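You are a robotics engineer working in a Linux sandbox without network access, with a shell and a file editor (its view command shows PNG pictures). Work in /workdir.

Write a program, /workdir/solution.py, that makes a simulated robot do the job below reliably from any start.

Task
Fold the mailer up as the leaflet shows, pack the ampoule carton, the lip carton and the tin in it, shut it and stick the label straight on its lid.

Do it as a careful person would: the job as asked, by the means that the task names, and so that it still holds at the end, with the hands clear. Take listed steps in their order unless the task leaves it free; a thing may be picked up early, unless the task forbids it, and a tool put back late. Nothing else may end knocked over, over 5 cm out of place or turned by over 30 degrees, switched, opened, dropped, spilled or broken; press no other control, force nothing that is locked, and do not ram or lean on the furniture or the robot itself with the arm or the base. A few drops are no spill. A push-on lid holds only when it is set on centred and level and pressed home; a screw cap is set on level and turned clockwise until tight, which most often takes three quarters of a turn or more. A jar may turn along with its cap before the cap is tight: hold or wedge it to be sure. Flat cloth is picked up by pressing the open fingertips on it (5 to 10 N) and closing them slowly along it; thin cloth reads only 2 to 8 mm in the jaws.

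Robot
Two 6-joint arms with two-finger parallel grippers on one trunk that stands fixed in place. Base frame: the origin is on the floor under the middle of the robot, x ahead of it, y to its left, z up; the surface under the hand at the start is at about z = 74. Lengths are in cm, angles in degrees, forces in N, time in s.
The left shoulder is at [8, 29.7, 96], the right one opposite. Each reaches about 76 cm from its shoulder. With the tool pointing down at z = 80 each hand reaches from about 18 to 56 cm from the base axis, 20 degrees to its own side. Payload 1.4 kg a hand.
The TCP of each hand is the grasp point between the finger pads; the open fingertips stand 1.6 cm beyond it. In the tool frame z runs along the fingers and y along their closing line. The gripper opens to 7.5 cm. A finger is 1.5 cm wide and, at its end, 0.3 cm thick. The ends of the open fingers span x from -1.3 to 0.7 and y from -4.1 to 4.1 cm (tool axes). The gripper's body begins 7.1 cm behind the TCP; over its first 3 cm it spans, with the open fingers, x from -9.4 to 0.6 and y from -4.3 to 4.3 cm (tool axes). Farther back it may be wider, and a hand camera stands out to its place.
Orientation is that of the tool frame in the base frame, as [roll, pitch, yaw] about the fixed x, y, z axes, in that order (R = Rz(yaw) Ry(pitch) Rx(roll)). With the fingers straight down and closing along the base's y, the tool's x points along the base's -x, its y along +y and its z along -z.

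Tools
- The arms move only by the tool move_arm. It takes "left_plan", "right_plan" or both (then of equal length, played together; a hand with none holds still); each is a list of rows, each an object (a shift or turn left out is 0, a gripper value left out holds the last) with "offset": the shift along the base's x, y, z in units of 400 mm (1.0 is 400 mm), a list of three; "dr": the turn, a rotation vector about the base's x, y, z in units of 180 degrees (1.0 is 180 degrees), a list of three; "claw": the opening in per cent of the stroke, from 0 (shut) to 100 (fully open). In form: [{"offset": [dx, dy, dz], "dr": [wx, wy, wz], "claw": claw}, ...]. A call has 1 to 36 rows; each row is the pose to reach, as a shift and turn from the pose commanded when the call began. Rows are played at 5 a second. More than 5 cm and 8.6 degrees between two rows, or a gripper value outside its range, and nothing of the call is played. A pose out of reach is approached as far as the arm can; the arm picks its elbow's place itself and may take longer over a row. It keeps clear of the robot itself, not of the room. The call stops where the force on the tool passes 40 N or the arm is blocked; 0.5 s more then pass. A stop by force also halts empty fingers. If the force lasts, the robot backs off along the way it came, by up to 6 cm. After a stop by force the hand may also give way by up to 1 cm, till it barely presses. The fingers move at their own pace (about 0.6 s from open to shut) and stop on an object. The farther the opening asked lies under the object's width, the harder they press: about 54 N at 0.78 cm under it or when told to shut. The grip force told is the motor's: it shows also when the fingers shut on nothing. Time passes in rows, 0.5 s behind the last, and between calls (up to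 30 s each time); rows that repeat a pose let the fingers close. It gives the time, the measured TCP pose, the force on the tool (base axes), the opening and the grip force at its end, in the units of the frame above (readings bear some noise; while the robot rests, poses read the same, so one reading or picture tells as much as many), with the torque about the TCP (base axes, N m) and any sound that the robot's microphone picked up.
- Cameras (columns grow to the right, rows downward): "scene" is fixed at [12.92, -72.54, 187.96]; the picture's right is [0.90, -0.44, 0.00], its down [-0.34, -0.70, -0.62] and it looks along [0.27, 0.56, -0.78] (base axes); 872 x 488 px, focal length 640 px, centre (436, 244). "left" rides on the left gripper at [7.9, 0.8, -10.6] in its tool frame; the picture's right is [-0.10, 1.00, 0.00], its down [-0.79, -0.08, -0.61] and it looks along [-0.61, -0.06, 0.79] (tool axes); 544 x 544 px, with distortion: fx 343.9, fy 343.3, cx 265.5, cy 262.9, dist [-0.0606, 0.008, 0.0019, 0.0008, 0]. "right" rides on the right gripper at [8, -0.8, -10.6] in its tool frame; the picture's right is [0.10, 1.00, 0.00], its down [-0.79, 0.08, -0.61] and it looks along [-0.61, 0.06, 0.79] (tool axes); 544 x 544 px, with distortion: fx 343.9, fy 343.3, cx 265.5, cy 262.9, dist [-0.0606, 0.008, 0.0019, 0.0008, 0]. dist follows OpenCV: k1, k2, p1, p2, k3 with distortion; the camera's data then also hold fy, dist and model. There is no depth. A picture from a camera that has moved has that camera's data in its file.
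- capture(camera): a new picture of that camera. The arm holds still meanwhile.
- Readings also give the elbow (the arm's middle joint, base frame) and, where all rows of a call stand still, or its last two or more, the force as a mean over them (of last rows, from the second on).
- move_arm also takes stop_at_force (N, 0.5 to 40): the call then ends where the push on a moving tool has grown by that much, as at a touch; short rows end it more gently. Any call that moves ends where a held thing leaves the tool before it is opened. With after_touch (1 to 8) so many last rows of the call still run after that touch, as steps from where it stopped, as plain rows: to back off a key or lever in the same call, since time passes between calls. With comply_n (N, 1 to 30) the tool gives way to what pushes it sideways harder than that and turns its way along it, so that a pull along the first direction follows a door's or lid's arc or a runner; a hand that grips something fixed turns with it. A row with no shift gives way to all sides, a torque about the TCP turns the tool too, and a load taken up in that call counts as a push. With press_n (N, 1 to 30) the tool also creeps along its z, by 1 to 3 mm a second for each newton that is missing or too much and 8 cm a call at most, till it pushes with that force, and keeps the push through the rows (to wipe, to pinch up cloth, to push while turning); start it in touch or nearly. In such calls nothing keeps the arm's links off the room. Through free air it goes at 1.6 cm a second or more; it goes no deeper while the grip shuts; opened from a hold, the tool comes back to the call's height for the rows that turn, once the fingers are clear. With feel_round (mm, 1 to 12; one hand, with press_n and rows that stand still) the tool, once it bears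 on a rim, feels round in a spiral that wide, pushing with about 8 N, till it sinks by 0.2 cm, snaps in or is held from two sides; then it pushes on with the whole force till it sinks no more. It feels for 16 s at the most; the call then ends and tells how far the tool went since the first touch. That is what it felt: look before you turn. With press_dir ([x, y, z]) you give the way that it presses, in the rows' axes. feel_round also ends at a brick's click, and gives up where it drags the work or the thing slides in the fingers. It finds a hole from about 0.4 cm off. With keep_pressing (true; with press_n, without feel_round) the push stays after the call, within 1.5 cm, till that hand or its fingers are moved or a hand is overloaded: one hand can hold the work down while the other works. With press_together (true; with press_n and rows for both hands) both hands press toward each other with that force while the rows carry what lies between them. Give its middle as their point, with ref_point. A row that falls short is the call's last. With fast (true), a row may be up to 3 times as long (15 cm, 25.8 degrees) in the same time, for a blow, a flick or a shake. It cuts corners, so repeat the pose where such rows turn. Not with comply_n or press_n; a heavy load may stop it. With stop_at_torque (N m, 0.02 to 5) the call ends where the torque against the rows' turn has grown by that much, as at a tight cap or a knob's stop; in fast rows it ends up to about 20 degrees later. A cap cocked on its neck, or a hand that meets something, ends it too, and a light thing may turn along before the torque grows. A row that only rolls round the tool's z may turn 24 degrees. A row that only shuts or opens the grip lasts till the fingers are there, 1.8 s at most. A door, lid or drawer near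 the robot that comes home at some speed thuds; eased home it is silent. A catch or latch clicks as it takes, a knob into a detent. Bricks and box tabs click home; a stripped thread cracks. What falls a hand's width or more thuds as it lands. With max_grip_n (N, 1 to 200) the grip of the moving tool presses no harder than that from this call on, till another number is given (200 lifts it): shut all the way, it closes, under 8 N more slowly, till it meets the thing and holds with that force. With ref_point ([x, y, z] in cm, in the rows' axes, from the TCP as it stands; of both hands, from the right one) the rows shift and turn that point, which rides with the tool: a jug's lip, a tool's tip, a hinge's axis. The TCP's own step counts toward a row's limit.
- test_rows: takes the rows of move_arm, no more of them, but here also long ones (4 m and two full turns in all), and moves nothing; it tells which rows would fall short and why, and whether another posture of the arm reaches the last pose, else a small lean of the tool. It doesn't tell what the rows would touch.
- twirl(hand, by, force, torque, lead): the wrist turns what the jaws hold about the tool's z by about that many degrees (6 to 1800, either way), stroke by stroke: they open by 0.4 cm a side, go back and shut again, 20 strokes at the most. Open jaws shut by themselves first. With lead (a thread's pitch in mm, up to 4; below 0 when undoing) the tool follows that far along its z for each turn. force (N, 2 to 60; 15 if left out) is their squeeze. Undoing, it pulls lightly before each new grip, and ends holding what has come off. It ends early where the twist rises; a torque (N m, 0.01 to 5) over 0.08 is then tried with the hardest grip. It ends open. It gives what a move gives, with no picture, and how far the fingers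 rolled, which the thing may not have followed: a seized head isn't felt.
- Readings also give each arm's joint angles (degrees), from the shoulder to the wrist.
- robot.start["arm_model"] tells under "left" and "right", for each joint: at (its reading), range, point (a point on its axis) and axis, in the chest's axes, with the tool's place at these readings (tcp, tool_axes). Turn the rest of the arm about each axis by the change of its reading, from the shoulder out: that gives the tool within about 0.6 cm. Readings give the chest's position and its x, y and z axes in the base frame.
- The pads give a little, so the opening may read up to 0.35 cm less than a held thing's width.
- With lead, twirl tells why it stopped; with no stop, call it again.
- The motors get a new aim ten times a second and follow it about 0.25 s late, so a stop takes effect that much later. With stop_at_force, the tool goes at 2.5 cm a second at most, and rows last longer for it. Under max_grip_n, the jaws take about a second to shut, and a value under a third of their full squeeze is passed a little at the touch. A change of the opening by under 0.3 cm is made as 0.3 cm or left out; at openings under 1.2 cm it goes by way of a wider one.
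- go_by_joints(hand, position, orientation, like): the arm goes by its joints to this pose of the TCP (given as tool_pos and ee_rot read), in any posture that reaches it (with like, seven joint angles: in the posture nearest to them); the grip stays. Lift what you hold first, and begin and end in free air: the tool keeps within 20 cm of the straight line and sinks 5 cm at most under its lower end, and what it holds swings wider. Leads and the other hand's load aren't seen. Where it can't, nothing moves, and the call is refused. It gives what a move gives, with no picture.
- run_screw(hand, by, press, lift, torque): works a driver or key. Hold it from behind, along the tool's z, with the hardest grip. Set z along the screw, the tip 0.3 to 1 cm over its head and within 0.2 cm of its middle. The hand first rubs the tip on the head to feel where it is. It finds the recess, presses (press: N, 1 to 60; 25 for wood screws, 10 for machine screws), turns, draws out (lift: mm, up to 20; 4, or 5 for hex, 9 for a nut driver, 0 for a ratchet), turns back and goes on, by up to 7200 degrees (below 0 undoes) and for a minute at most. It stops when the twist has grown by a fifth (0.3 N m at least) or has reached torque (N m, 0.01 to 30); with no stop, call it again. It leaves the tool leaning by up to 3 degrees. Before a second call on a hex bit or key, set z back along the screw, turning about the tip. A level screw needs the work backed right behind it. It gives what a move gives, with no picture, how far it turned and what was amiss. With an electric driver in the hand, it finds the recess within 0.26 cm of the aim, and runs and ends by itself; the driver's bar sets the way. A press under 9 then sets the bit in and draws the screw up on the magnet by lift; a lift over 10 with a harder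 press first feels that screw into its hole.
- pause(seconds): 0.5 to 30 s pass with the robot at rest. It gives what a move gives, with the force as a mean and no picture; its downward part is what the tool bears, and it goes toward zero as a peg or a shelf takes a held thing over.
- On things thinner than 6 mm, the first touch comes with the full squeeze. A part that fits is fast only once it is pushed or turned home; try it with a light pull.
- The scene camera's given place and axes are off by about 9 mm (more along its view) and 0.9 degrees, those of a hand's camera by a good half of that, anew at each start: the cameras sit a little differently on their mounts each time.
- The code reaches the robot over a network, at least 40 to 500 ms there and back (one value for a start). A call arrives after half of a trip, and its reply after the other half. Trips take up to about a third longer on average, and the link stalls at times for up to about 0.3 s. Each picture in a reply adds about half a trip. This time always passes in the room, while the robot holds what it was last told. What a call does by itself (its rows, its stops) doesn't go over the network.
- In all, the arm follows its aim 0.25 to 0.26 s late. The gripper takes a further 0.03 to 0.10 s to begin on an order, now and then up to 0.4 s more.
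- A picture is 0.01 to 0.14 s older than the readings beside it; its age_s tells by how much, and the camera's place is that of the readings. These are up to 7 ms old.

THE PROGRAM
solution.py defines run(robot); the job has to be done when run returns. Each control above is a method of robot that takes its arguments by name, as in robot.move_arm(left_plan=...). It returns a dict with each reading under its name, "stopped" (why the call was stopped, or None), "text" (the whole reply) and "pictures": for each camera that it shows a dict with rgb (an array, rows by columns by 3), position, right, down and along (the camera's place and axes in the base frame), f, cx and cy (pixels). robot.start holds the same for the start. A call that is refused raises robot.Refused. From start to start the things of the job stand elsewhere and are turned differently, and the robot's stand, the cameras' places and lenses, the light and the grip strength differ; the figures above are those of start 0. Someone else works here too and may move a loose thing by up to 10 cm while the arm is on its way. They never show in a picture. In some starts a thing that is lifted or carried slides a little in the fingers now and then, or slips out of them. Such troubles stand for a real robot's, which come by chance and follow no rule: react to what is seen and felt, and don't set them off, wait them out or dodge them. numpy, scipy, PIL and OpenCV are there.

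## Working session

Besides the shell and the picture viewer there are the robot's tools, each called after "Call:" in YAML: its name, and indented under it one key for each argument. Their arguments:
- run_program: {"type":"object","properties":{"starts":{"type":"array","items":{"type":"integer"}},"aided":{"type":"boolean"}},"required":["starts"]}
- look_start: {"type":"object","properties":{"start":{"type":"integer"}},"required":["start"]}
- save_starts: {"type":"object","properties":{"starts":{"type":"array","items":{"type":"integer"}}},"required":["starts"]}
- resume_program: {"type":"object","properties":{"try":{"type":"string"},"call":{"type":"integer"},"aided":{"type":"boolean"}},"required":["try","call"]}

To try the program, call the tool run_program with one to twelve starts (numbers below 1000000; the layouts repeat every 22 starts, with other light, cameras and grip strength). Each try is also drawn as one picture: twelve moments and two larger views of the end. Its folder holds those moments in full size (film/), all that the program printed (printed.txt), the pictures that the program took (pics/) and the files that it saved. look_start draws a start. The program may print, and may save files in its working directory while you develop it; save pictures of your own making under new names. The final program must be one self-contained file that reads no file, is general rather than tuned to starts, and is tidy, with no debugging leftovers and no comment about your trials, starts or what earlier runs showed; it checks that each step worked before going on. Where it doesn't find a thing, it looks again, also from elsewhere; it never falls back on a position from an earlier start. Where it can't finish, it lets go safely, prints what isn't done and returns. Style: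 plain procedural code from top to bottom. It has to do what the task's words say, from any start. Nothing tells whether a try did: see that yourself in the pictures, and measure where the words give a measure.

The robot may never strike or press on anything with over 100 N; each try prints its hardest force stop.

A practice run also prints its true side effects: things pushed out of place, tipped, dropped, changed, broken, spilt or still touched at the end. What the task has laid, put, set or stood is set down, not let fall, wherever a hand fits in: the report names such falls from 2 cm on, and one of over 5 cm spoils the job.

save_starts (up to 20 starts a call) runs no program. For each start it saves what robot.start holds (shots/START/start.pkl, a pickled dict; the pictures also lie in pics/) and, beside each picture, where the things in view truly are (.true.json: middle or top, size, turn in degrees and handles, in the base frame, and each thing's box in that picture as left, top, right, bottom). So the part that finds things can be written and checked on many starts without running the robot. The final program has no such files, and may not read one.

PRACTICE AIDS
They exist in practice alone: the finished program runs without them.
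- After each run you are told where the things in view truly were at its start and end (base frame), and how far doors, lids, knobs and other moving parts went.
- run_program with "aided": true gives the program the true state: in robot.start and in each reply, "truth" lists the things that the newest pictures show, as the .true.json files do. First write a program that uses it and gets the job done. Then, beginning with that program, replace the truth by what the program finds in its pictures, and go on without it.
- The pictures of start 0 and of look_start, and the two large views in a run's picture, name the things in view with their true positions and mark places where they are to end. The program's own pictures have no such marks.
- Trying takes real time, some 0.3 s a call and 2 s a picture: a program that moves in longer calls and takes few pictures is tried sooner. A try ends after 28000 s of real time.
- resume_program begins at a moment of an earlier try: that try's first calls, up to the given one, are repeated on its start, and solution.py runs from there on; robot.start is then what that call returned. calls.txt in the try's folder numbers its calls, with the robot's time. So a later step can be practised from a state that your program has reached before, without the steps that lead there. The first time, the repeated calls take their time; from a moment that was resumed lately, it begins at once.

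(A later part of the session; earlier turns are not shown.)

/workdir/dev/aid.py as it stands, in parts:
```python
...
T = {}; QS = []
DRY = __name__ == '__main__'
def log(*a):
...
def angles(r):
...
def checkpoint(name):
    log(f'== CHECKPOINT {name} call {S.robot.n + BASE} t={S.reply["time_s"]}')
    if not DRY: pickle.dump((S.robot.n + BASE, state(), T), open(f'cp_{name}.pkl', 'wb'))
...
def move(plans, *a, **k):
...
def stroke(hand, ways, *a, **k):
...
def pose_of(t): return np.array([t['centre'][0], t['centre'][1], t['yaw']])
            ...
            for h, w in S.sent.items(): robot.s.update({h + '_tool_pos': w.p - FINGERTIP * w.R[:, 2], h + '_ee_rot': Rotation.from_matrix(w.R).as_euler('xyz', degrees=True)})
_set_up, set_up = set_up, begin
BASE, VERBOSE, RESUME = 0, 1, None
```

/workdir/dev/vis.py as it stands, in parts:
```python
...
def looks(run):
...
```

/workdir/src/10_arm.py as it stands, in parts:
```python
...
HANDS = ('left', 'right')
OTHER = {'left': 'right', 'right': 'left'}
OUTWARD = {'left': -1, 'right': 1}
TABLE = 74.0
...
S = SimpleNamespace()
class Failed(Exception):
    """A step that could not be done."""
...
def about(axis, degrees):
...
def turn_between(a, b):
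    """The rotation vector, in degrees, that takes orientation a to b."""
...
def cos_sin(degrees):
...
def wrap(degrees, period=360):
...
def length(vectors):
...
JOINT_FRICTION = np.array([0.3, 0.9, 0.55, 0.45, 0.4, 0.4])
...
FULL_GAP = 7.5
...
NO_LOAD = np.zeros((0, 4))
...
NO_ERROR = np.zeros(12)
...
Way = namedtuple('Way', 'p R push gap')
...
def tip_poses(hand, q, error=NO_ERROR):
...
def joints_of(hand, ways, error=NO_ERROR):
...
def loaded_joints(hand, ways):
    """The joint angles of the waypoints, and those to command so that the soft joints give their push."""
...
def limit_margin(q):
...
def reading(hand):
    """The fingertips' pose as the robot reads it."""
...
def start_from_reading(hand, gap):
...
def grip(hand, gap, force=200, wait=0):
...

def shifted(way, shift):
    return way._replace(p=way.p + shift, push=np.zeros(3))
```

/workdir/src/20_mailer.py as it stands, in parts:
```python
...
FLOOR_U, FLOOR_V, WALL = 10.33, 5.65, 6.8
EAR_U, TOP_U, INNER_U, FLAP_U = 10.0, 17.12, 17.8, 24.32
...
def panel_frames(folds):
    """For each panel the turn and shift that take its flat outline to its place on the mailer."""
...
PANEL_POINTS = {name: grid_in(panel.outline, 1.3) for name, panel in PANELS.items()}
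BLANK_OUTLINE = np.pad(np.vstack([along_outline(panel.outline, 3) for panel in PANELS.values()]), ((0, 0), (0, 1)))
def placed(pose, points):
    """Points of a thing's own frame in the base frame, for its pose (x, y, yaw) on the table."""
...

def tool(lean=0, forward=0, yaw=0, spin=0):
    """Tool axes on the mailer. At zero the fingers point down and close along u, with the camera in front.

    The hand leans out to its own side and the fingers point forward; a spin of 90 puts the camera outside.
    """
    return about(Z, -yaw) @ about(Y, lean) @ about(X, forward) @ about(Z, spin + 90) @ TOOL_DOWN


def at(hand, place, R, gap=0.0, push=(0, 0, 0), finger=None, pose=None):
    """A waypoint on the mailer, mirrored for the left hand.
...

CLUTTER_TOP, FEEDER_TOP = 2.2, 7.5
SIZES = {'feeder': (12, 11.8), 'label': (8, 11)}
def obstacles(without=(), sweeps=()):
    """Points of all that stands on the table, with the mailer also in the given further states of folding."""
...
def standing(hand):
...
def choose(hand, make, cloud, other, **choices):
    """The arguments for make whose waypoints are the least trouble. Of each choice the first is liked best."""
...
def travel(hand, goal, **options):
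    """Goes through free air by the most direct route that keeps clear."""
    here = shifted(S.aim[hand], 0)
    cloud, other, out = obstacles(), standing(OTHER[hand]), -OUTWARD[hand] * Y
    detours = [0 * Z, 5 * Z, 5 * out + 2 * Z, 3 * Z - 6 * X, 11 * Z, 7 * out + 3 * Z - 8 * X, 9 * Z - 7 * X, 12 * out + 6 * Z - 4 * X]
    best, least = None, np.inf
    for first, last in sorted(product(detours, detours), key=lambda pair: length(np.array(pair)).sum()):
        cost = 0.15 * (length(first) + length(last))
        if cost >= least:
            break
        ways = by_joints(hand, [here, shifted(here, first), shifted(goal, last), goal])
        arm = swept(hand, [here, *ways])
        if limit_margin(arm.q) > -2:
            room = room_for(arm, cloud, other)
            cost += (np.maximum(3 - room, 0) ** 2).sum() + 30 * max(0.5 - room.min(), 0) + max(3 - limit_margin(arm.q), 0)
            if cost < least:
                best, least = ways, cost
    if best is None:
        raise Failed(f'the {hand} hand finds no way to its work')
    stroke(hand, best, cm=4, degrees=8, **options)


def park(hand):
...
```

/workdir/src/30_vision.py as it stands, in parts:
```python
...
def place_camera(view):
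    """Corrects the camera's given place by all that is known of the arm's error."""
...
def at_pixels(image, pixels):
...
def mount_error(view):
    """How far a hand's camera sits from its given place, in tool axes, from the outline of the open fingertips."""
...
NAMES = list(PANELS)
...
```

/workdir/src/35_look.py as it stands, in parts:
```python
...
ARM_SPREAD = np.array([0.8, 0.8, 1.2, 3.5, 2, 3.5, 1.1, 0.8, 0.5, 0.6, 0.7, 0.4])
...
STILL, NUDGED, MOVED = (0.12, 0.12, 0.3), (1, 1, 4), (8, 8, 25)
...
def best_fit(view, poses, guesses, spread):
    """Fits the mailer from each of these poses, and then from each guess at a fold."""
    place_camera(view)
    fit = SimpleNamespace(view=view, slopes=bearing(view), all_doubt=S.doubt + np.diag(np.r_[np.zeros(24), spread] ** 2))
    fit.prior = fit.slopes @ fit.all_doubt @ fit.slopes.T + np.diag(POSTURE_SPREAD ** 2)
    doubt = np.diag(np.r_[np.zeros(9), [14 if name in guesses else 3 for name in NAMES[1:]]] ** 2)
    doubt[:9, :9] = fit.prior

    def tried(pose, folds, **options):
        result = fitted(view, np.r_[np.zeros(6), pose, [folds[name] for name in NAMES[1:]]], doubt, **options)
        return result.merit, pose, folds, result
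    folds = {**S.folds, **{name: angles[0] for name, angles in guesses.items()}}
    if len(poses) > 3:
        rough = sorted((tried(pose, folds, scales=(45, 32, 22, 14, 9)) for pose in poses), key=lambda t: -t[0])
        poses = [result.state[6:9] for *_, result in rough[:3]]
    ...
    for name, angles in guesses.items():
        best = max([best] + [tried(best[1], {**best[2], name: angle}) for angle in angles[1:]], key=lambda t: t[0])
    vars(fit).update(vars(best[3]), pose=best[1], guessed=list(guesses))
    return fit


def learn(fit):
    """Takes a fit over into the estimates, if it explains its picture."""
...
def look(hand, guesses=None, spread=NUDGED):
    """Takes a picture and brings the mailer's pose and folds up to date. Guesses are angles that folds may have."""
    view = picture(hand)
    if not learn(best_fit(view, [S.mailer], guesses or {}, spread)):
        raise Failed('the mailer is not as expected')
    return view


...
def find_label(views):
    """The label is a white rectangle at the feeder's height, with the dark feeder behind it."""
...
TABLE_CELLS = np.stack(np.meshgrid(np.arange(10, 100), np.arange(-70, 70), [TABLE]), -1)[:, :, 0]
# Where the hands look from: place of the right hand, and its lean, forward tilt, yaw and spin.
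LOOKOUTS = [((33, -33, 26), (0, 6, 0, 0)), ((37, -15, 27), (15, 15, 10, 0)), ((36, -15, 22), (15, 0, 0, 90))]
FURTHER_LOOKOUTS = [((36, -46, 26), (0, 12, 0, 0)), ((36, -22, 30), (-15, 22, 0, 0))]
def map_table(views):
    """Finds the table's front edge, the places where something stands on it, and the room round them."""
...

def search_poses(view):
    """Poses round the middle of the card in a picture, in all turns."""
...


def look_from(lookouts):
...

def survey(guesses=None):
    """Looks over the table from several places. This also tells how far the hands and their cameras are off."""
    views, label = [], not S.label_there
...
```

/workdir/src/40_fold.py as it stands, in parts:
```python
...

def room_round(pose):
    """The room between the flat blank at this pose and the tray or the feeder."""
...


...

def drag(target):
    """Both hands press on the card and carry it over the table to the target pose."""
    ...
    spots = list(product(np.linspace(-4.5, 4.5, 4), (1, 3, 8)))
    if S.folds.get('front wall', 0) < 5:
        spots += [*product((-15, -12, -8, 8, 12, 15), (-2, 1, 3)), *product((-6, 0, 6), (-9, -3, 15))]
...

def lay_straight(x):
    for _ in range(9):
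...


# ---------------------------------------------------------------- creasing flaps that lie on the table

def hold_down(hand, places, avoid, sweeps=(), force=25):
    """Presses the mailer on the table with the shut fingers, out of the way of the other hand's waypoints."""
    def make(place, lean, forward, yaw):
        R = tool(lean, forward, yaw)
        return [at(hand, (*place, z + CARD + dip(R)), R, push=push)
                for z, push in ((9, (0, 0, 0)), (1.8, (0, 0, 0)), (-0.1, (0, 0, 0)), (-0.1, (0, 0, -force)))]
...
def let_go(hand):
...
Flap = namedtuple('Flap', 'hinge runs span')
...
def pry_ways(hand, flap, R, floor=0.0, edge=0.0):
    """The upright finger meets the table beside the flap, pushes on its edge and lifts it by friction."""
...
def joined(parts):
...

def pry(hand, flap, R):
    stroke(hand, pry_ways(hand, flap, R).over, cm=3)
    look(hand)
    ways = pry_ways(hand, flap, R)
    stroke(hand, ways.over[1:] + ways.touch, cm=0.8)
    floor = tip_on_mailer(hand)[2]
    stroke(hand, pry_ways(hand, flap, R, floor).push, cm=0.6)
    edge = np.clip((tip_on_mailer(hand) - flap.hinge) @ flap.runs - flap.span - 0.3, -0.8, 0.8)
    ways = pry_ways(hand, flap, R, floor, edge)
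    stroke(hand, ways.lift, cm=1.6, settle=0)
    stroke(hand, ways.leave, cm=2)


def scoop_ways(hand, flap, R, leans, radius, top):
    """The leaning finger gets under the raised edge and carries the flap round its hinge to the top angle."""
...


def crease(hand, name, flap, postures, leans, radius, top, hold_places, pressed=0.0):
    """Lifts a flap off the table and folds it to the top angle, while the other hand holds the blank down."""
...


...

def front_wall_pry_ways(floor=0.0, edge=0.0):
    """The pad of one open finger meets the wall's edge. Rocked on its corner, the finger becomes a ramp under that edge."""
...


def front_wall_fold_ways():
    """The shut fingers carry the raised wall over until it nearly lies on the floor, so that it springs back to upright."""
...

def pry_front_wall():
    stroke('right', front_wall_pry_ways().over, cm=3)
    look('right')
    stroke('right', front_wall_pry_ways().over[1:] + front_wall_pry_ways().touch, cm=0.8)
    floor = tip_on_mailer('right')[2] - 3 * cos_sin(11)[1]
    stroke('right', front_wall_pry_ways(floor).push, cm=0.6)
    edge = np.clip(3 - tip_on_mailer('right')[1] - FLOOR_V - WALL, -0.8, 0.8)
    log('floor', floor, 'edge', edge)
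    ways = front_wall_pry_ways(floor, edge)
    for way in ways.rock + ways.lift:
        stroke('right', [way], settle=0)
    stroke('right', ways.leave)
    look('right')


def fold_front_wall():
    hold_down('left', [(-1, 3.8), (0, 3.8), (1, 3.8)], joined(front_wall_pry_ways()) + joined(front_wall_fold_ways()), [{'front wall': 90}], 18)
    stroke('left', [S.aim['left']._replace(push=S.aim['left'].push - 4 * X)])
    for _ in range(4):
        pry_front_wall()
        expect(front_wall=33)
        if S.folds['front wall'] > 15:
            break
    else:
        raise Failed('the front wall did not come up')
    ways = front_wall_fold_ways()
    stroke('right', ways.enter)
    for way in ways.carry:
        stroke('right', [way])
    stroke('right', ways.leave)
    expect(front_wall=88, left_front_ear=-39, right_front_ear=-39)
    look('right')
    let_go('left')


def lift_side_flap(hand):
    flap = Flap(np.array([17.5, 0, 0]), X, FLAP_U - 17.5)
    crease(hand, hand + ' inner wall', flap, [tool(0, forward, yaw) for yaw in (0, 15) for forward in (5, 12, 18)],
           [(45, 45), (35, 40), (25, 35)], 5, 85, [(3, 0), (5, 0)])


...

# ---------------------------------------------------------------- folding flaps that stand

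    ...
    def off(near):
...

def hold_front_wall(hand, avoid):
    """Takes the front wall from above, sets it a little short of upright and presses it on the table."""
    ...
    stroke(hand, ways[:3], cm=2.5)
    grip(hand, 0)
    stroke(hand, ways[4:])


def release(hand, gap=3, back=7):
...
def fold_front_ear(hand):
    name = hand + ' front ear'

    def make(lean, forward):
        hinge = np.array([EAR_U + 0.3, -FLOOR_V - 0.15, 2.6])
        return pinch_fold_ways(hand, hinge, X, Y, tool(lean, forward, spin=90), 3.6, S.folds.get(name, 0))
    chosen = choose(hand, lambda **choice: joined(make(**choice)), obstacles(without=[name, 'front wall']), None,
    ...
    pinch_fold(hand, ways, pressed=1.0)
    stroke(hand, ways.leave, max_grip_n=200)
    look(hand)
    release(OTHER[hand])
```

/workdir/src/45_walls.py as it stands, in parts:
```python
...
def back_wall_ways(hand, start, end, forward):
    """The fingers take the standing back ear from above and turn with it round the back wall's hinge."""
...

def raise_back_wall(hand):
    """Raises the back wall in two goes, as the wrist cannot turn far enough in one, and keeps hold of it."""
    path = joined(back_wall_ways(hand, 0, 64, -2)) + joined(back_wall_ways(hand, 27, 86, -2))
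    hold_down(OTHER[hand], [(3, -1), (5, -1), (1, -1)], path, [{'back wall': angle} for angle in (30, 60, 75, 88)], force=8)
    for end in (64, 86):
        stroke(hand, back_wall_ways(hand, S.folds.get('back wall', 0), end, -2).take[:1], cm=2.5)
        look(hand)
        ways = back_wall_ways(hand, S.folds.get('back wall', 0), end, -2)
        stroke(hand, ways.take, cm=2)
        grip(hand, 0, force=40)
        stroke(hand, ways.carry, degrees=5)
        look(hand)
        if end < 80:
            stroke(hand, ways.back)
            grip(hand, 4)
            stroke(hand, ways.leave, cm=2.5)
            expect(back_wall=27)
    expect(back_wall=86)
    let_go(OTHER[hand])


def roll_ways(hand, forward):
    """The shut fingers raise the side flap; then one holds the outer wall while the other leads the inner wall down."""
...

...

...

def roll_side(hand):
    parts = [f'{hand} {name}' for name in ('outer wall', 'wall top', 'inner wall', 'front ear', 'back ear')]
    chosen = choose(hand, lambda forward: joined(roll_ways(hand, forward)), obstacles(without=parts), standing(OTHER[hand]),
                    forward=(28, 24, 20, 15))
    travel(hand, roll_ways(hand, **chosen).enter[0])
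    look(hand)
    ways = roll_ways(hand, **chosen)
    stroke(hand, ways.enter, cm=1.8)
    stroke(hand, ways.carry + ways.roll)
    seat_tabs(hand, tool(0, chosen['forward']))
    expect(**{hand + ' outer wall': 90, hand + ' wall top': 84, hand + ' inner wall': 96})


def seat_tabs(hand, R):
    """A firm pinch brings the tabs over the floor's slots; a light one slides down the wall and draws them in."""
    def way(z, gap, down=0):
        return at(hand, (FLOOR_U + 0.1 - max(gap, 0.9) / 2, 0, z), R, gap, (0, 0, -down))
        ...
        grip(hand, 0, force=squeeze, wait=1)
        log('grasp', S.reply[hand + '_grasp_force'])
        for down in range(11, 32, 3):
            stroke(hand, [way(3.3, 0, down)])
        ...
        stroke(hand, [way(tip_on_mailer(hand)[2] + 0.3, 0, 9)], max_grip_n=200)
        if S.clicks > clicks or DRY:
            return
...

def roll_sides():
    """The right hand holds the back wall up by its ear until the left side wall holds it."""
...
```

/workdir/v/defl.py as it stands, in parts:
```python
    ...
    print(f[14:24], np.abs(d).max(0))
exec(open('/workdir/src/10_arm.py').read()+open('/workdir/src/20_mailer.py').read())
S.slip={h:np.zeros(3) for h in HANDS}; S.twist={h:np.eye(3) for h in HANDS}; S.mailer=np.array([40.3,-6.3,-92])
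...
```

View /workdir/v/a.png

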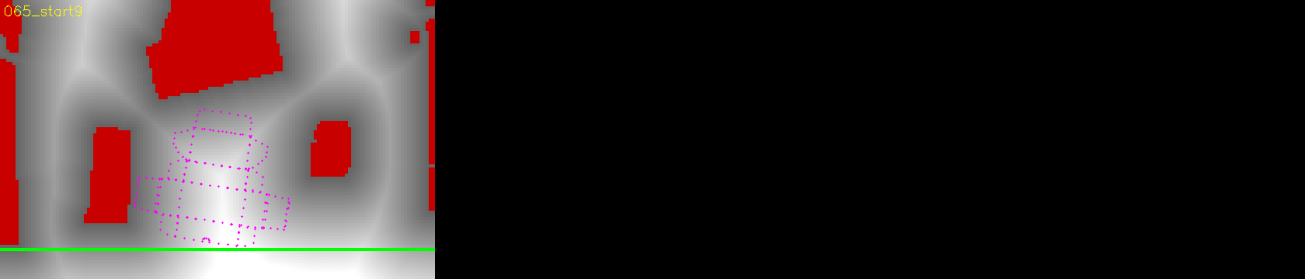

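```bash
cd /workdir
python3 - <<'E'
p='src/10_arm.py'; s=open(p).read()
s=s.replace('''def shifted(way, shift):''','''def true_up(hand):
    """In free air a hand rests where it is sent. If it does not, a row was cut short, and the command is put right."""
    p, R = tip_poses(hand, joints_of(hand, [reading(hand)]) + S.lead[hand] * JOINT_FRICTION)
    if length(p[0] - S.sent[hand].p) > 0.6 or length(turn_between(R[0], S.sent[hand].R)) > 2.5:
        S.sent[hand] = S.sent[hand]._replace(p=p[0], R=R[0])
        stroke(hand, [S.aim[hand]])


def shifted(way, shift):''')
open(p,'w').write(s)

p='src/20_mailer.py'; s=open(p).read()
s=s.replace('''    stroke(hand, best, cm=4, degrees=8, **options)
''','''    stroke(hand, best, cm=4, degrees=8, **options)
    true_up(hand)
''')
s=s.replace('''def tool(lean=0''','''def edge_height(name):
    R, t = panel_frames(S.folds)[name]
    return (PANEL_POINTS[name] @ R[:, :2].T + t)[:, 2].max()


def tool(lean=0''')
open(p,'w').write(s)

p='src/35_look.py'; s=open(p).read()
s=s.replace("((37, -15, 27), (15, 15, 10, 0))","((32, -15, 26), (15, 5, 10, 0))")
s=s.replace('''        best = max([best] + [tried(best[1], {**best[2], name: angle}) for angle in angles[1:]], key=lambda t: t[0])
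''','''        rival = max([best] + [tried(best[1], {**best[2], name: angle}) for angle in angles[1:]], key=lambda t: t[0])
        best = rival if rival[0] > best[0] + 0.012 else best
''')
s=s.replace('''    """Takes a picture and brings the mailer's pose and folds up to date. Guesses are angles that folds may have."""
    view = picture(hand)
''','''    """Takes a picture and brings the mailer's pose and folds up to date.

    Guesses are angles that folds may have; the first holds unless the picture speaks for another.
    """
    view = picture(hand)
''')
a=s.index('def survey(')
s=s[:a]+'''def find_mailer(views, unsure=()):
    """Searches these views for the mailer, and for the angles of the folds that are unsure. Tells whether it was found."""
    found = False
    for view in sorted(views, key=lambda view: -len(view.edges)):
        place_camera(view)
        if len(view.edges) > 150:
            guesses = {name: (S.folds[name], *range(-30 if 'ear' in name else 0, 121, 30)) for name in unsure}
            fit = best_fit(view, [S.mailer], guesses, STILL if found else MOVED)
            if not found and fit.merit < 0.55:
                fit = max(fit, best_fit(view, search_poses(view), guesses, MOVED), key=lambda fit: fit.merit)
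            found |= learn(fit)
    return found


def survey(unsure=()):
    """Looks over the table from several places. This also tells how far the hands and their cameras are off."""
    views = []
    for lookouts in (LOOKOUTS, FURTHER_LOOKOUTS):
        views += look_from(lookouts)
        for hand in HANDS:
            errors = [error for error in (mount_error(view) for view in views if view.hand == hand) if error is not None]
            S.mount[hand] = np.median(errors, 0) if errors else S.mount[hand]
        found = find_mailer(views, unsure)
        for view in views:
            place_camera(view)
        if found and (not S.label_there or find_label([view for view in views if view.hand == 'right'])):
            map_table(views)
            return views
    raise Failed('the label is not to be seen' if found else 'the mailer is not to be seen')
'''
s=s.replace('''def search_poses(view):''','''def room_at(points):
    return at_pixels(S.room, points[:, :2] - TABLE_CELLS[0, 0, :2])


def search_poses(view):''')
open(p,'w').write(s)

p='src/40_fold.py'; s=open(p).read()
a=s.index('def room_round('); b=s.index('def drag(')
s=s[:a]+'''LEFT_EDGE, RIGHT_EDGE = (np.array([(side * FLAP_U, v, 0) for v in (-5, 0, 5)]) for side in (-1, 1))
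BEST_X = 38


def work_pose(nearest):
    """The straight pose, no nearer than this, that leaves room round the blank and suits both arms."""
    def cost(pose):
        blank, left, right = (room_at(placed(pose, points)).min() for points in (BLANK_OUTLINE, LEFT_EDGE, RIGHT_EDGE))
        return 3 * max(2 - blank, 0) + 3 * max(5 - left, 0) + 1.5 * max(5 - right, 0) + 0.25 * abs(pose[1]) + 0.5 * abs(pose[0] - BEST_X)
    distances = np.arange(max(nearest, BEST_X - 5), max(nearest, BEST_X) + 1)
    return min((np.array([x, y, -90]) for x, y in product(distances, np.arange(-22, 22, 0.5))), key=cost)


def next_pose(goal):
    """Where the next drag should take the blank: nearer to the goal, clear of the other things, on the table."""
    turn = wrap(goal[2] - S.mailer[2])
    turn /= np.ceil(max(abs(turn), 1) / 40)

    def cost(pose):
        total = 0.2 * length(pose[:2] - goal[:2])
        for share in (0.35, 0.7, 1):
            points = placed(S.mailer + share * (pose - S.mailer), BLANK_OUTLINE)
            total += max(1.5 - room_at(points).min(), 0) + max(S.edge - 9 - points[:, 0].min(), 0) + max(11 - points[:, 0].min(), 0)
        return total
    shifts = np.arange(-10, 10.1, 1.25)
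    return min((np.array([goal[0] + dx, goal[1] + dy, S.mailer[2] + turn]) for dx, dy in product(shifts, shifts)), key=cost)


'''+s[b:]
s=s.replace("S.folds.get('front wall', 0) < 5","S.folds['front wall'] < 5")
a=s.index('def lay_straight('); b=s.index('# ---------------------------------------------------------------- creasing')
s=s[:a]+'''def lay_straight(nearest):
    goal = work_pose(nearest)
    for tries in range(9):
        slack = 1 + tries / 6
        if length(goal[:2] - S.mailer[:2]) < 1.5 * slack and S.mailer[0] > nearest - 0.8 and abs(wrap(goal[2] - S.mailer[2])) < 5 * slack:
            return
        drag(next_pose(goal))
        if not find_mailer(look_from(LOOKOUTS[1:2])):
            raise Failed('the blank was lost from sight')
    raise Failed('the blank could not be laid straight')


'''+s[b:]
s=s.replace('''    def make(place, lean, forward, yaw):
        R = tool(lean, forward, yaw)
''','''    def make(place, lean, forward, yaw):
        R = tool(lean, forward, yaw, 90 if S.folds['back wall'] > 60 else 0)
''')
a=s.index('def pry(hand'); b=s.index('def scoop_ways(')
s=s[:a]+'''def pry(hand, flap, R):
    ways = pry_ways(hand, flap, R)
    stroke(hand, ways.over[1:] + ways.touch, cm=0.8)
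    floor = tip_on_mailer(hand)[2]
    stroke(hand, pry_ways(hand, flap, R, floor).push, cm=0.6)
    edge = np.clip((tip_on_mailer(hand) - flap.hinge) @ flap.runs - flap.span - 0.3, -0.8, 0.8)
    log('floor %.2f edge %.2f' % (floor, edge))
    ways = pry_ways(hand, flap, R, floor, edge)
    stroke(hand, ways.lift, cm=1.6, settle=0)
    stroke(hand, ways.leave + ways.over[1:], cm=2)


'''+s[b:]
a=s.index('def crease('); b=s.index('def front_wall_pry_ways(')
s=s[:a]+'''def crease(hand, name, flap, postures, radius, top, hold_places, guesses, pressed=0.0):
    """Lifts a flap off the table and folds it to the top angle, while the other hand holds the blank down."""
    S.unsure = list(guesses)
    cloud = obstacles(without=[name])
    upright = choose(hand, lambda R: joined(pry_ways(hand, flap, R)), cloud, None, R=postures)['R']
    scoop = choose(hand, lambda R, leans: joined(scoop_ways(hand, flap, R, leans, radius, top)), cloud, None,
                   R=postures, leans=[(45, 45), (35, 40), (25, 35)])
    path = joined(pry_ways(hand, flap, upright)) + joined(scoop_ways(hand, flap, radius=radius, top=top, **scoop))
    hold_down(OTHER[hand], hold_places, path, [{name: angle} for angle in np.arange(90, top + 1, 40)])
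    stroke(hand, pry_ways(hand, flap, upright).over, cm=3)
    look(hand, spread=STILL)
    for _ in range(4):
        if edge_height(name) < 1.1:
            pry(hand, flap, upright)
            look(hand, {name: (S.folds[name], 20)})
    if edge_height(name) < 1.1:
        raise Failed(f'the {name} did not come off the table')
    ways = scoop_ways(hand, flap, radius=radius, top=top, **scoop)
    stroke(hand, ways.enter[:1], cm=3, settle=0)
    stroke(hand, ways.enter[1:] + ways.carry, settle=1 + round(5 * pressed))
    stroke(hand, ways.leave, cm=1.8)
    look(hand, guesses)
    let_go(OTHER[hand])


'''+s[b:]
a=s.index('def pry_front_wall('); b=s.index('# ---------------------------------------------------------------- folding flaps that stand')
s=s[:a]+'''def pry_front_wall():
    stroke('right', front_wall_pry_ways().over[1:] + front_wall_pry_ways().touch, cm=0.8)
    floor = tip_on_mailer('right')[2] - 3 * cos_sin(11)[1]
    stroke('right', front_wall_pry_ways(floor).push, cm=0.6)
    edge = np.clip(3 - tip_on_mailer('right')[1] - FLOOR_V - WALL, -0.8, 0.8)
    log('floor %.2f edge %.2f' % (floor, edge))
    ways = front_wall_pry_ways(floor, edge)
    for way in ways.rock + ways.lift:
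        stroke('right', [way], settle=0)
    stroke('right', ways.leave)


def fold_front_wall():
    S.unsure = ['front wall', 'left front ear', 'right front ear']
    lay_straight(S.edge + 15.3)
    hold_down('left', [(-1, 3.8), (0, 3.8), (1, 3.8)], joined(front_wall_pry_ways()) + joined(front_wall_fold_ways()), [{'front wall': 90}], 18)
    stroke('left', [S.aim['left']._replace(push=S.aim['left'].push - 4 * X)])
    for tries in range(5):
        if S.folds['front wall'] < 15 and abs(wrap(S.mailer[2] + 90)) < 15:
            stroke('right', front_wall_pry_ways().over[:1], cm=3)
            look('right')
            pry_front_wall()
            look('right', {'front wall': (S.folds['front wall'], 15, 33)})
    if S.folds['front wall'] < 15:
        raise Failed('the front wall did not come off the table')
    ways = front_wall_fold_ways()
    stroke('right', ways.enter)
    for way in ways.carry:
        stroke('right', [way])
    stroke('right', ways.leave)
    look('right', {'front wall': (60, 88), 'left front ear': (-38,), 'right front ear': (0, -38)})
    let_go('left')


def lift_side_flap(hand):
    flap = Flap(np.array([17.5, 0, 0]), X, FLAP_U - 17.5)
    crease(hand, hand + ' inner wall', flap, [tool(0, forward, yaw) for yaw in (0, 15) for forward in (5, 12, 18)], 5, 85,
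           [(3, 0), (5, 0), (1, 0)], {hand + ' outer wall': (8,), hand + ' wall top': (12,), hand + ' inner wall': (0, 15)})


def fold_back_ear(hand):
    flap = Flap(np.array([EAR_U, 8.5, 0]), X, 5.1)
    crease(hand, hand + ' back ear', flap, [tool(0, forward, yaw) for yaw in (0, 15, 25) for forward in (8, 15, 22)], 3.5, 172,
           [(3, 4), (5, 3.5)], {hand + ' back ear': (20, 55, 96)}, pressed=1.5)


'''+s[b:]
s=s.replace('''    grip(hand, 0)
    stroke(hand, ways[4:])
''','''    pinch(hand, 'front wall')
    stroke(hand, ways[4:])
''')
s=s.replace('''def hold_front_wall(''','''def pinch(hand, name, force=200):
    grip(hand, 0, force, wait=0.2)
    if reading(hand).gap < 0.1:
        raise Failed(f'the {hand} hand missed the {name}')


def hold_front_wall(''')
s=s.replace('''    name = hand + ' front ear'

''','''    name = hand + ' front ear'
    S.unsure = [name, 'front wall']

''').replace("3.6, S.folds.get(name, 0))","3.6, S.folds[name])")
s=s.replace('''    stroke(hand, ways.leave, max_grip_n=200)
    look(hand)
    release''','''    stroke(hand, ways.leave, max_grip_n=200)
    look(hand, {name: (-30, 10, 50, 92)})
    release''')
open(p,'w').write(s)

p='src/45_walls.py'; s=open(p).read()
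a=s.index('def raise_back_wall('); b=s.index('def roll_ways(')
s=s[:a]+'''def raise_back_wall(hand):
    """Raises the back wall in two goes, as the wrist cannot turn far enough in one, and keeps hold of it."""
    path = joined(back_wall_ways(hand, S.folds['back wall'], 64, -2)) + joined(back_wall_ways(hand, 27, 86, -2))
    hold_down(OTHER[hand], [(3, -1), (5, -1), (1, -1)], path, [{'back wall': angle} for angle in (30, 60, 75, 88)], force=8)
    for end in (64, 86)[int(S.folds['back wall'] > 18):]:
        stroke(hand, back_wall_ways(hand, S.folds['back wall'], end, -2).take[:1], cm=2.5)
        look(hand, {'back wall': (S.folds['back wall'],)})
        ways = back_wall_ways(hand, S.folds['back wall'], end, -2)
        stroke(hand, ways.take, cm=2)
        pinch(hand, 'back ear', 40)
        stroke(hand, ways.carry, degrees=5)
        if end < 80:
            stroke(hand, ways.back)
            grip(hand, 4)
            stroke(hand, ways.leave, cm=2.5)
        S.folds['back wall'] = end if end > 80 else 27
    let_go(OTHER[hand])


'''+s[b:]
a=s.index('def roll_side('); b=s.index('def seat_tabs(')
s=s[:a]+'''def roll_side(hand):
    parts = [f'{hand} {name}' for name in ('outer wall', 'wall top', 'inner wall', 'front ear', 'back ear')]
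    S.unsure = ['back wall', *parts]
    chosen = choose(hand, lambda forward: joined(roll_ways(hand, forward)), obstacles(without=parts), standing(OTHER[hand]),
                    forward=(28, 24, 20, 15))
    travel(hand, roll_ways(hand, **chosen).enter[0])
    look(hand, {name: (S.folds[name],) for name in ('back wall', *parts[3:])})
    ways = roll_ways(hand, **chosen)
    stroke(hand, ways.enter, cm=1.8)
    stroke(hand, ways.carry + ways.roll)
    seat_tabs(hand, tool(0, chosen['forward']))
    S.folds.update(zip(parts, (90, 84, 96, 92, 92)))
    S.latched.append(hand)


'''+s[b:]
s=s.replace("S.clicks > clicks or DRY","S.clicks > clicks").replace("        log('grasp', S.reply[hand + '_grasp_force'])\n","")
a=s.index('def roll_sides(')
s=s[:a]+'''def roll_left_side():
    """The right hand holds the back wall up by its ear until the left side wall holds it."""
    S.unsure = ['back wall', 'right back ear']
    raise_back_wall('right')
    stroke('right', [S.aim['right']._replace(push=-9 * Z)])
    roll_side('left')
    stroke('right', [shifted(S.aim['right'], 0)])
    grip('right', 3)
    here = S.aim['right']
    stroke('right', [shifted(here, 3 * Z - 4 * here.R[:, 2]), shifted(here, 8 * Z - 6 * here.R[:, 2])], cm=2)
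    release('left')
    look('right', {'back wall': (85,), 'right back ear': (92,)})


def take_side_wall(hand):
    """Pinches a finished side wall from above and presses it on the table."""
    def make(forward, lean):
        return [at(hand, (FLOOR_U - 0.35, -0.5, z), tool(lean, forward), gap, (0, 0, -down))
                for z, gap, down in ((10.5, 3.4, 0), (7.5, 3.4, 0), (2.8, 3.4, 0), (2.8, 0, 9))]
    walls = [f'{hand} {name}' for name in ('outer wall', 'wall top', 'inner wall', 'front ear', 'back ear')]
    chosen = choose(hand, make, obstacles(without=walls), standing(OTHER[hand]), forward=(28, 24, 20, 34), lean=(0, 5))
    travel(hand, make(**chosen)[0])
    look(hand)
    ways = make(**chosen)
    stroke(hand, ways[:3], cm=2)
    pinch(hand, 'side wall')
    stroke(hand, ways[3:])


def slide_box(hand, target):
    take_side_wall(hand)
    held, turn = S.aim[hand], about(Z, wrap(target[2] - S.mailer[2]))
    stroke(hand, [held._replace(push=-2 * Z),
                  Way(placed(target, turn.T @ about(Z, -S.mailer[2]) @ turn @ (held.p - placed(S.mailer, np.zeros(3)))), turn @ held.R, -2 * Z, 0)])
    S.mailer = target
    release(hand)
    look(hand)


def room_for_right_side():
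    """The pose nearest to the present one at which the right hand passes the feeder when it works on the side flap."""
    reach = np.array([(u, v, 0) for u, v in product((26, 31, 36), (-5, 0, 5, 9))])
    left = np.array([(-FLOOR_U - 3, v, 0) for v in (-5, 0, 5)])

    def cost(pose):
        return (3 * max(4 - room_at(placed(pose, reach)).min(), 0) + 3 * max(2 - room_at(placed(pose, left)).min(), 0)
                + 0.2 * abs(pose[1]) + 0.8 * abs(pose[0] - BEST_X) + 3 * max(S.edge + 5 - pose[0], 0))
    return min((np.array([x, y, -90]) for x, y in product(np.arange(BEST_X - 4, BEST_X + 8), np.arange(-10, 25))), key=cost)


def roll_right_side():
    take_side_wall('left')
    roll_side('right')
    release('left')
    release('right')
    look('right')
'''
s=s.replace("Way(placed(target, turn.T @ about(Z, -S.mailer[2]) @ turn @ (held.p - placed(S.mailer, np.zeros(3)))), turn @ held.R, -2 * Z, 0)","Way(placed(target, (held.p - placed(S.mailer, np.zeros(3))) @ about(Z, S.mailer[2])), turn @ held.R, -2 * Z, 0)")
open(p,'w').write(s)
E
cat > src/70_run.py <<'E'


# ---------------------------------------------------------------- the job

def set_up(robot):
    S.robot, S.reply, S.clicks, S.label_there = robot, robot.start, 0, True
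    S.aim, S.sent, S.lead, S.places, S.unsure, S.latched, S.packed = {}, {}, {}, {}, [], [], []
    S.error, S.mount, S.cast, S.load = ({hand: value for hand in HANDS} for value in (NO_ERROR, np.zeros(3), np.zeros(2), NO_LOAD))
    S.doubt = np.diag(np.r_[ARM_SPREAD, ARM_SPREAD, MOVED] ** 2)
    S.mailer, S.folds, S.clutter = np.zeros(3), dict.fromkeys(NAMES[1:], 0.0), np.zeros((0, 3))
    for hand in HANDS:
        start_from_reading(hand, S.reply[hand + '_finger_gap'])


def back_off():
    """Both hands stop pushing, open a little and draw back along their fingers."""
    for hand in HANDS:
        start_from_reading(hand, S.sent[hand].gap)
    S.load = dict.fromkeys(HANDS, NO_LOAD)
    move({hand: [S.aim[hand]._replace(gap=min(reading(hand).gap + 1.8, FULL_GAP))] for hand in HANDS}, settle=3, max_grip_n=200)
    for hand in HANDS:
        here = S.aim[hand]
        if here.p[2] < TABLE + 18:
            for back in (9, 6, 3):
                ways = [shifted(here, -back * here.R[:, 2]), shifted(here, 3 * Z - back * here.R[:, 2])]
                if limit_margin(loaded_joints(hand, ways)[0]) > -1:
                    move({hand: ways}, cm=2)
                    break


def fold_next():
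    """Takes the next step of folding the box. Tells whether there was one left."""
    if 'left' not in S.latched:
        if S.folds['front wall'] < 74:
            fold_front_wall()
        elif S.folds['right front ear'] < 68:
            fold_front_ear('right')
        elif S.folds['left front ear'] < 68:
            fold_front_ear('left')
        elif edge_height('left inner wall') < 2.5:
            lay_straight(S.edge + 5)
            lift_side_flap('left')
        elif S.folds['left back ear'] < 72:
            fold_back_ear('left')
        elif S.folds['right back ear'] < 72:
            fold_back_ear('right')
        else:
            roll_left_side()
    elif 'right' not in S.latched:
        goal = room_for_right_side()
        if length((goal - S.mailer) * (1, 1, 0.4)) > 3:
            slide_box('left', goal)
        elif edge_height('right inner wall') < 2.5:
            lift_side_flap('right')
        else:
            roll_right_side()
    else:
        return False
    return True


def see_through(take_step, most):
    """Takes steps until none is left. After one that fails, the hands let go and the table is looked over anew."""
    trouble_met = 'it took too many steps'
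    for _ in range(most):
        try:
            if not take_step():
                return
        except (Failed, S.robot.Refused) as failure:
            trouble_met = str(failure)
            print(f'Trying again, as {failure}.')
            back_off()
            survey(S.unsure)
    raise Failed(trouble_met)
E
python3 - <<'E'
p='/workdir/dev/aid.py'; s=open(p).read()
s=s.replace("_set_up, set_up = set_up, begin",'''_set_up, set_up = set_up, begin
def print(*a):
    log('PRINT', *a)
    if not DRY: builtins.print(*a)
    else: raise SystemExit
def tracked(f):
    def g(*a, **k):
        name = '_'.join([f.__name__] + [x for x in a if isinstance(x, str)]).replace(' ', '_')
        if DRY and '-v' in sys.argv: log('>', name, S.mailer)
        if not DRY and sys._getframe(1).f_code.co_name.endswith('_next'): checkpoint('%03d_%s' % (S.robot.n + BASE, name))
        if name == STOP: raise Stop
        return f(*a, **k)
    return g
class Stop(Exception): pass
STOP = None
for n in 'fold_front_wall fold_front_ear lift_side_flap fold_back_ear roll_left_side roll_right_side slide_box pack fold_lid_flaps shut_lid stick_label lay_straight'.split(): globals()[n] = tracked(globals()[n])
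if DRY:
    def look(hand, guesses=None, spread=None):
        S.robot.looks.append(0); S.folds.update({n: a[-1] for n, a in (guesses or {}).items()})
    def picture(hand): S.robot.looks.append(0)
    def find_mailer(views, unsure=()): return True
    def tip_on_mailer(hand): return (S.aim[hand].p - placed(S.mailer, np.zeros(3))) @ about(Z, S.mailer[2]) * (OUTWARD[hand], 1, 1)
    def true_up(hand): pass
    def pinch(hand, name, force=200): grip(hand, 0, force)
    _seat = seat_tabs
    def seat_tabs(hand, R):
        try: _seat(hand, R)
        except Failed as e:
            if 'click' not in str(e): raise
    def survey(unsure=()):
        look_from(LOOKOUTS)
        if hasattr(S, 'room'): return
        S.mailer = pose_of(T['mailer']); S.mailer[2] = wrap(S.mailer[2] + 90) - 90; L = S.places['label'] = pose_of(T['label']); S.places['feeder'] = np.r_[placed(L, (0, 4.3, 0))[:2], L[2]]; S.edge = L[0] - 24
        tray = pose_of(T['goods tray']) if 'goods tray' in T else np.array([T['tin']['centre'][0] + 2.5, T['tin']['centre'][1], T['tin']['yaw']])
        cl = np.zeros(TABLE_CELLS.shape[:2], np.uint8)
        for pose, size in ((tray, (13.5, 30.5)), (S.places['feeder'], (12.5, 15)), (np.array([S.edge + 70, S.mailer[1], -90]), (36, 38))):
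            cl |= (abs((TABLE_CELLS - placed(pose, np.zeros(3))) @ about(Z, pose[2]))[..., :2] < np.array(size) / 2).all(-1)
        S.clutter = TABLE_CELLS[cl > 0]; S.room = cv2.distanceTransform(1 - cl, cv2.DIST_L2, 5) - cv2.distanceTransform(cl, cv2.DIST_L2, 5) - 0.5 + cl''')
s=s.replace("    log(f'== CHECKPOINT {name} call {S.robot.n + BASE} t={S.reply[\"time_s\"]}')","    log(f'== {name} t={S.reply[\"time_s\"]}')")
open(p,'w').write(s)
E
cat > /workdir/dev/box.py <<'E'
def run(robot):
    set_up(robot)
    try:
        if not RESUME: survey(); checkpoint('survey')
        see_through(fold_next, 20); checkpoint('box'); log('DONE box')
    except Failed as e: log('FAILED', e)
    except Stop: log('STOPPED')
E
cd /workdir; time dev/mk dev/box.py -d 1 9 -v | cut -c1-190
```

```text
--- start 1
== survey t=18.0
> fold_front_wall [ 40.7  -3.7 -99. ]
> lay_straight [ 40.7  -3.7 -99. ]
  choose drag l {'lean': 25, 'forward': 10, 'yaw': 0} cost 0.0 margin 55 q3 106 strain 6 room 4.8 (0.0s) 
  choose drag r {'lean': 25, 'forward': 10, 'yaw': 0} cost 0.0 margin 54 q3 109 strain 9 room 6.8 (0.0s) 
  choose hold_down l {'place': (1, 3.8), 'lean': 30, 'forward': 20, 'yaw': -50} cost 0.8 margin 31 q3 53 strain 10 room 1.4 (0.9s) 
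floor 0.03 edge 0.22
> fold_front_ear_right [ 38.3  -8.  -90. ]
  choose fold_front_ear r {'lean': 28, 'forward': 6} cost 0.0 margin 19 q3 136 strain 2 room 4.6 (0.0s) 
  choose hold_front_wall l {'u': 3.5, 'lean': 25} cost 0.0 margin 58 q3 101 strain 7 room 1.7 (0.0s) 
> fold_front_ear_left [ 38.3  -8.  -90. ]
  choose fold_front_ear l {'lean': 28, 'forward': 6} cost 0.0 margin 36 q3 118 strain 2 room 4.6 (0.0s) 
  choose hold_front_wall r {'u': 3.5, 'lean': 25} cost 0.0 margin 40 q3 127 strain 6 room 1.7 (0.0s) 
> lay_straight [ 38.3  -8.  -90. ]
> lift_side_flap_left [ 38.3  -8.  -90. ]
  choose crease l {'R': 0} cost 1.1 margin 42 q3 102 strain 13 room 3.1 (0.0s) 
  choose crease l {'R': 0, 'leans': (25, 35)} cost 0.0 margin 55 q3 114 strain 0 room 1.8 (0.0s) 
  choose hold_down r {'place': (3, 0), 'lean': 20, 'forward': 10, 'yaw': -25} cost 0.0 margin 46 q3 101 strain 9 room 2.5 (0.0s) 
floor -0.06 edge 0.00
> fold_back_ear_left [ 38.3  -8.  -90. ]
  choose crease l {'R': 0} cost 1.4 margin 29 q3 63 strain 14 room 2.3 (0.0s) 
  choose crease l {'R': 0, 'leans': (45, 45)} cost 0.0 margin 46 q3 90 strain 3 room 1.5 (0.0s) 
  choose hold_down r {'place': (3, 4), 'lean': 20, 'forward': 10, 'yaw': -25} cost 0.0 margin 41 q3 88 strain 9 room 2.2 (0.0s) 
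floor -0.03 edge -0.00
> fold_back_ear_right [ 38.3  -8.  -90. ]
  choose crease r {'R': 0} cost 0.6 margin 38 q3 85 strain 11 room 5.3 (0.0s) 
  choose crease r {'R': 0, 'leans': (35, 40)} cost 0.0 margin 45 q3 89 strain 3 room 1.6 (0.0s) 
  choose hold_down l {'place': (3, 4), 'lean': 20, 'forward': 10, 'yaw': -25} cost 0.3 margin 35 q3 59 strain 10 room 2.2 (0.0s) 
floor -0.03 edge 0.00
> roll_left_side [ 38.3  -8.  -90. ]
  choose hold_down l {'place': (3, -1), 'lean': 10, 'forward': 20, 'yaw': 0} cost 0.2 margin 53 q3 90 strain 4 room 1.4 (0.2s) 
  choose roll_side l {'forward': 28} cost 3.7 margin 24 q3 110 strain 0 room 0.6 (0.0s) cloud 0.6 ball 45 row 3/21 at [-30.  -2.   2.] table 4.0 beam 5.5 arm 7.8
> slide_box_left [ 38.3  -8.  -90. ]
  choose take_side_wall l {'forward': 28, 'lean': 0} cost 0.0 margin 56 q3 102 strain 5 room 2.1 (0.0s) 
> lift_side_flap_right [ 38   4 -90]
  choose crease r {'R': 0} cost 0.8 margin 43 q3 107 strain 12 room 3.1 (0.0s) 
  choose crease r {'R': 0, 'leans': (45, 45)} cost 0.0 margin 43 q3 113 strain 0 room 1.6 (0.0s) 
  choose hold_down l {'place': (3, 0), 'lean': 10, 'forward': 10, 'yaw': 0} cost 0.0 margin 51 q3 104 strain 8 room 1.6 (0.1s) 
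floor -0.06 edge 0.00
> roll_right_side [ 38   4 -90]
  choose take_side_wall l {'forward': 28, 'lean': 0} cost 0.0 margin 42 q3 124 strain 5 room 2.1 (0.0s) 
  choose roll_side r {'forward': 28} cost 0.0 margin 24 q3 119 strain 0 room 2.6 (0.0s) 
== box t=521.4
DONE box
PRINT dry ok 521.4 s 273 calls 44 looks
--- start 9
== survey t=18.6
> fold_front_wall [ 32.8   0.9 -99. ]
> lay_straight [ 32.8   0.9 -99. ]
  choose drag l {'lean': 25, 'forward': 10, 'yaw': 0} cost 0.0 margin 40 q3 117 strain 5 room 1.8 (0.0s) 
  choose drag r {'lean': 25, 'forward': 10, 'yaw': 0} cost 0.0 margin 43 q3 113 strain 7 room 2.2 (0.0s) 
  choose hold_down l {'place': (1, 3.8), 'lean': 40, 'forward': 0, 'yaw': -25} cost 1.3 margin 25 q3 57 strain 13 room 1.7 (1.0s) 
floor 0.03 edge 0.22
> fold_front_ear_right [ 37.4  -2.  -90. ]
  choose fold_front_ear r {'lean': 28, 'forward': 6} cost 0.0 margin 21 q3 135 strain 2 room 3.7 (0.0s) 
  choose hold_front_wall l {'u': 3.5, 'lean': 25} cost 0.0 margin 52 q3 115 strain 7 room 1.7 (0.0s) 
> fold_front_ear_left [ 37.4  -2.  -90. ]
  choose fold_front_ear l {'lean': 28, 'forward': 6} cost 0.0 margin 26 q3 130 strain 2 room 3.7 (0.0s) 
  choose hold_front_wall r {'u': 3.5, 'lean': 25} cost 0.0 margin 46 q3 121 strain 7 room 1.7 (0.0s) 
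> lay_straight [ 37.4  -2.  -90. ]
> lift_side_flap_left [ 37.4  -2.  -90. ]
  choose crease l {'R': 0} cost 0.7 margin 44 q3 110 strain 11 room 2.1 (0.0s) 
  choose crease l {'R': 0, 'leans': (25, 35)} cost 1.4 margin 53 q3 115 strain 0 room 1.1 (0.0s) 
  choose hold_down r {'place': (3, 0), 'lean': 20, 'forward': 10, 'yaw': -25} cost 0.1 margin 48 q3 96 strain 9 room 2.5 (0.0s) 
floor -0.06 edge 0.00
> fold_back_ear_left [ 37.4  -2.  -90. ]
  choose crease l {'R': 0} cost 1.0 margin 35 q3 79 strain 12 room 2.3 (0.0s) 
  choose crease l {'R': 0, 'leans': (45, 45)} cost 0.0 margin 44 q3 98 strain 3 room 1.5 (0.0s) 
  choose hold_down r {'place': (3, 4), 'lean': 20, 'forward': 10, 'yaw': -25} cost 0.0 margin 42 q3 84 strain 9 room 2.2 (0.0s) 
floor -0.03 edge -0.00
> fold_back_ear_right [ 37.4  -2.  -90. ]
  choose crease r {'R': 0} cost 0.8 margin 38 q3 84 strain 12 room 5.3 (0.0s) 
  choose crease r {'R': 0, 'leans': (35, 40)} cost 0.0 margin 49 q3 96 strain 3 room 1.7 (0.0s) 
  choose hold_down l {'place': (3, 4), 'lean': 20, 'forward': 10, 'yaw': -25} cost 0.1 margin 41 q3 77 strain 9 room 2.2 (0.0s) 
floor -0.03 edge 0.00
> roll_left_side [ 37.4  -2.  -90. ]
  choose hold_down l {'place': (3, -1), 'lean': 10, 'forward': 20, 'yaw': 0} cost 0.5 margin 60 q3 106 strain 4 room 1.4 (0.2s) 
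  choose roll_side l {'forward': 28} cost 4.5 margin 23 q3 124 strain 0 room 0.4 (0.0s) cloud 0.4 ball 44 row 3/21 at [-29.  -1.   2.] table 4.0 beam 4.6 arm 7.6
> slide_box_left [ 37.4  -2.  -90. ]
  choose take_side_wall l {'forward': 28, 'lean': 0} cost 0.0 margin 51 q3 116 strain 5 room 2.1 (0.0s) 
> lift_side_flap_right [ 38  10 -90]
  choose crease r {'R': 0} cost 1.2 margin 41 q3 100 strain 13 room 3.1 (0.0s) 
  choose crease r {'R': 0, 'leans': (45, 45)} cost 0.0 margin 43 q3 117 strain 0 room 2.2 (0.0s) 
  choose hold_down l {'place': (3, 0), 'lean': 10, 'forward': 10, 'yaw': 0} cost 0.0 margin 50 q3 114 strain 9 room 1.5 (0.1s) 
floor -0.06 edge 0.00
> roll_right_side [ 38  10 -90]
  choose take_side_wall l {'forward': 28, 'lean': 0} cost 0.0 margin 35 q3 131 strain 6 room 2.1 (0.0s) 
  choose roll_side r {'forward': 28} cost 0.0 margin 24 q3 106 strain 0 room 1.6 (0.0s) 
== box t=522.8
DONE box
PRINT dry ok 522.8 s 273 calls 44 looks
real	0m7.636s
user	0m7.710s
sys	0m0.199s
```

```bash
cd /workdir; sed -i 's/CLUTTER_TOP, FEEDER_TOP = 2.2, 7.5/CLUTTER_TOP, FEEDER_TOP = 1.5, 7.5/' src/20_mailer.py; dev/mk dev/box.py -d 2 6 10 11 15 20 | grep -v ^floor | cut -c1-190
```

```text
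--- start 2
== survey t=18.6
== box t=521.8
DONE box
PRINT dry ok 521.8 s 273 calls 44 looks
--- start 6
== survey t=17.8
PRINT Trying again, as the blank could not be laid straight.
--- start 10
== survey t=16.4
  choose drag r {'lean': 15, 'forward': 0, 'yaw': 0} cost 5.8 margin 42 q3 94 strain 8 room 0.3 (0.2s) cloud 8.9 ball 22 row 10/16 at [-15.  29.   8.] table 7.8 beam 0.3 arm 14.4
  choose hold_down l {'place': (3, -1), 'lean': 20, 'forward': 20, 'yaw': 0} cost 3.8 margin 39 q3 128 strain 6 room 0.5 (1.0s) cloud 0.5 ball 16 row 4/6 at [-6.  6. 20.] table 7.0 beam 2.3 
PRINT Trying again, as the right hand finds no way to its work.
--- start 11
== survey t=16.8
PRINT Trying again, as the blank could not be laid straight.
--- start 15
== survey t=17.0
== box t=537.6
DONE box
PRINT dry ok 537.6 s 280 calls 46 looks
--- start 20
== survey t=19.2
PRINT Trying again, as the right hand finds no way to its work.
```

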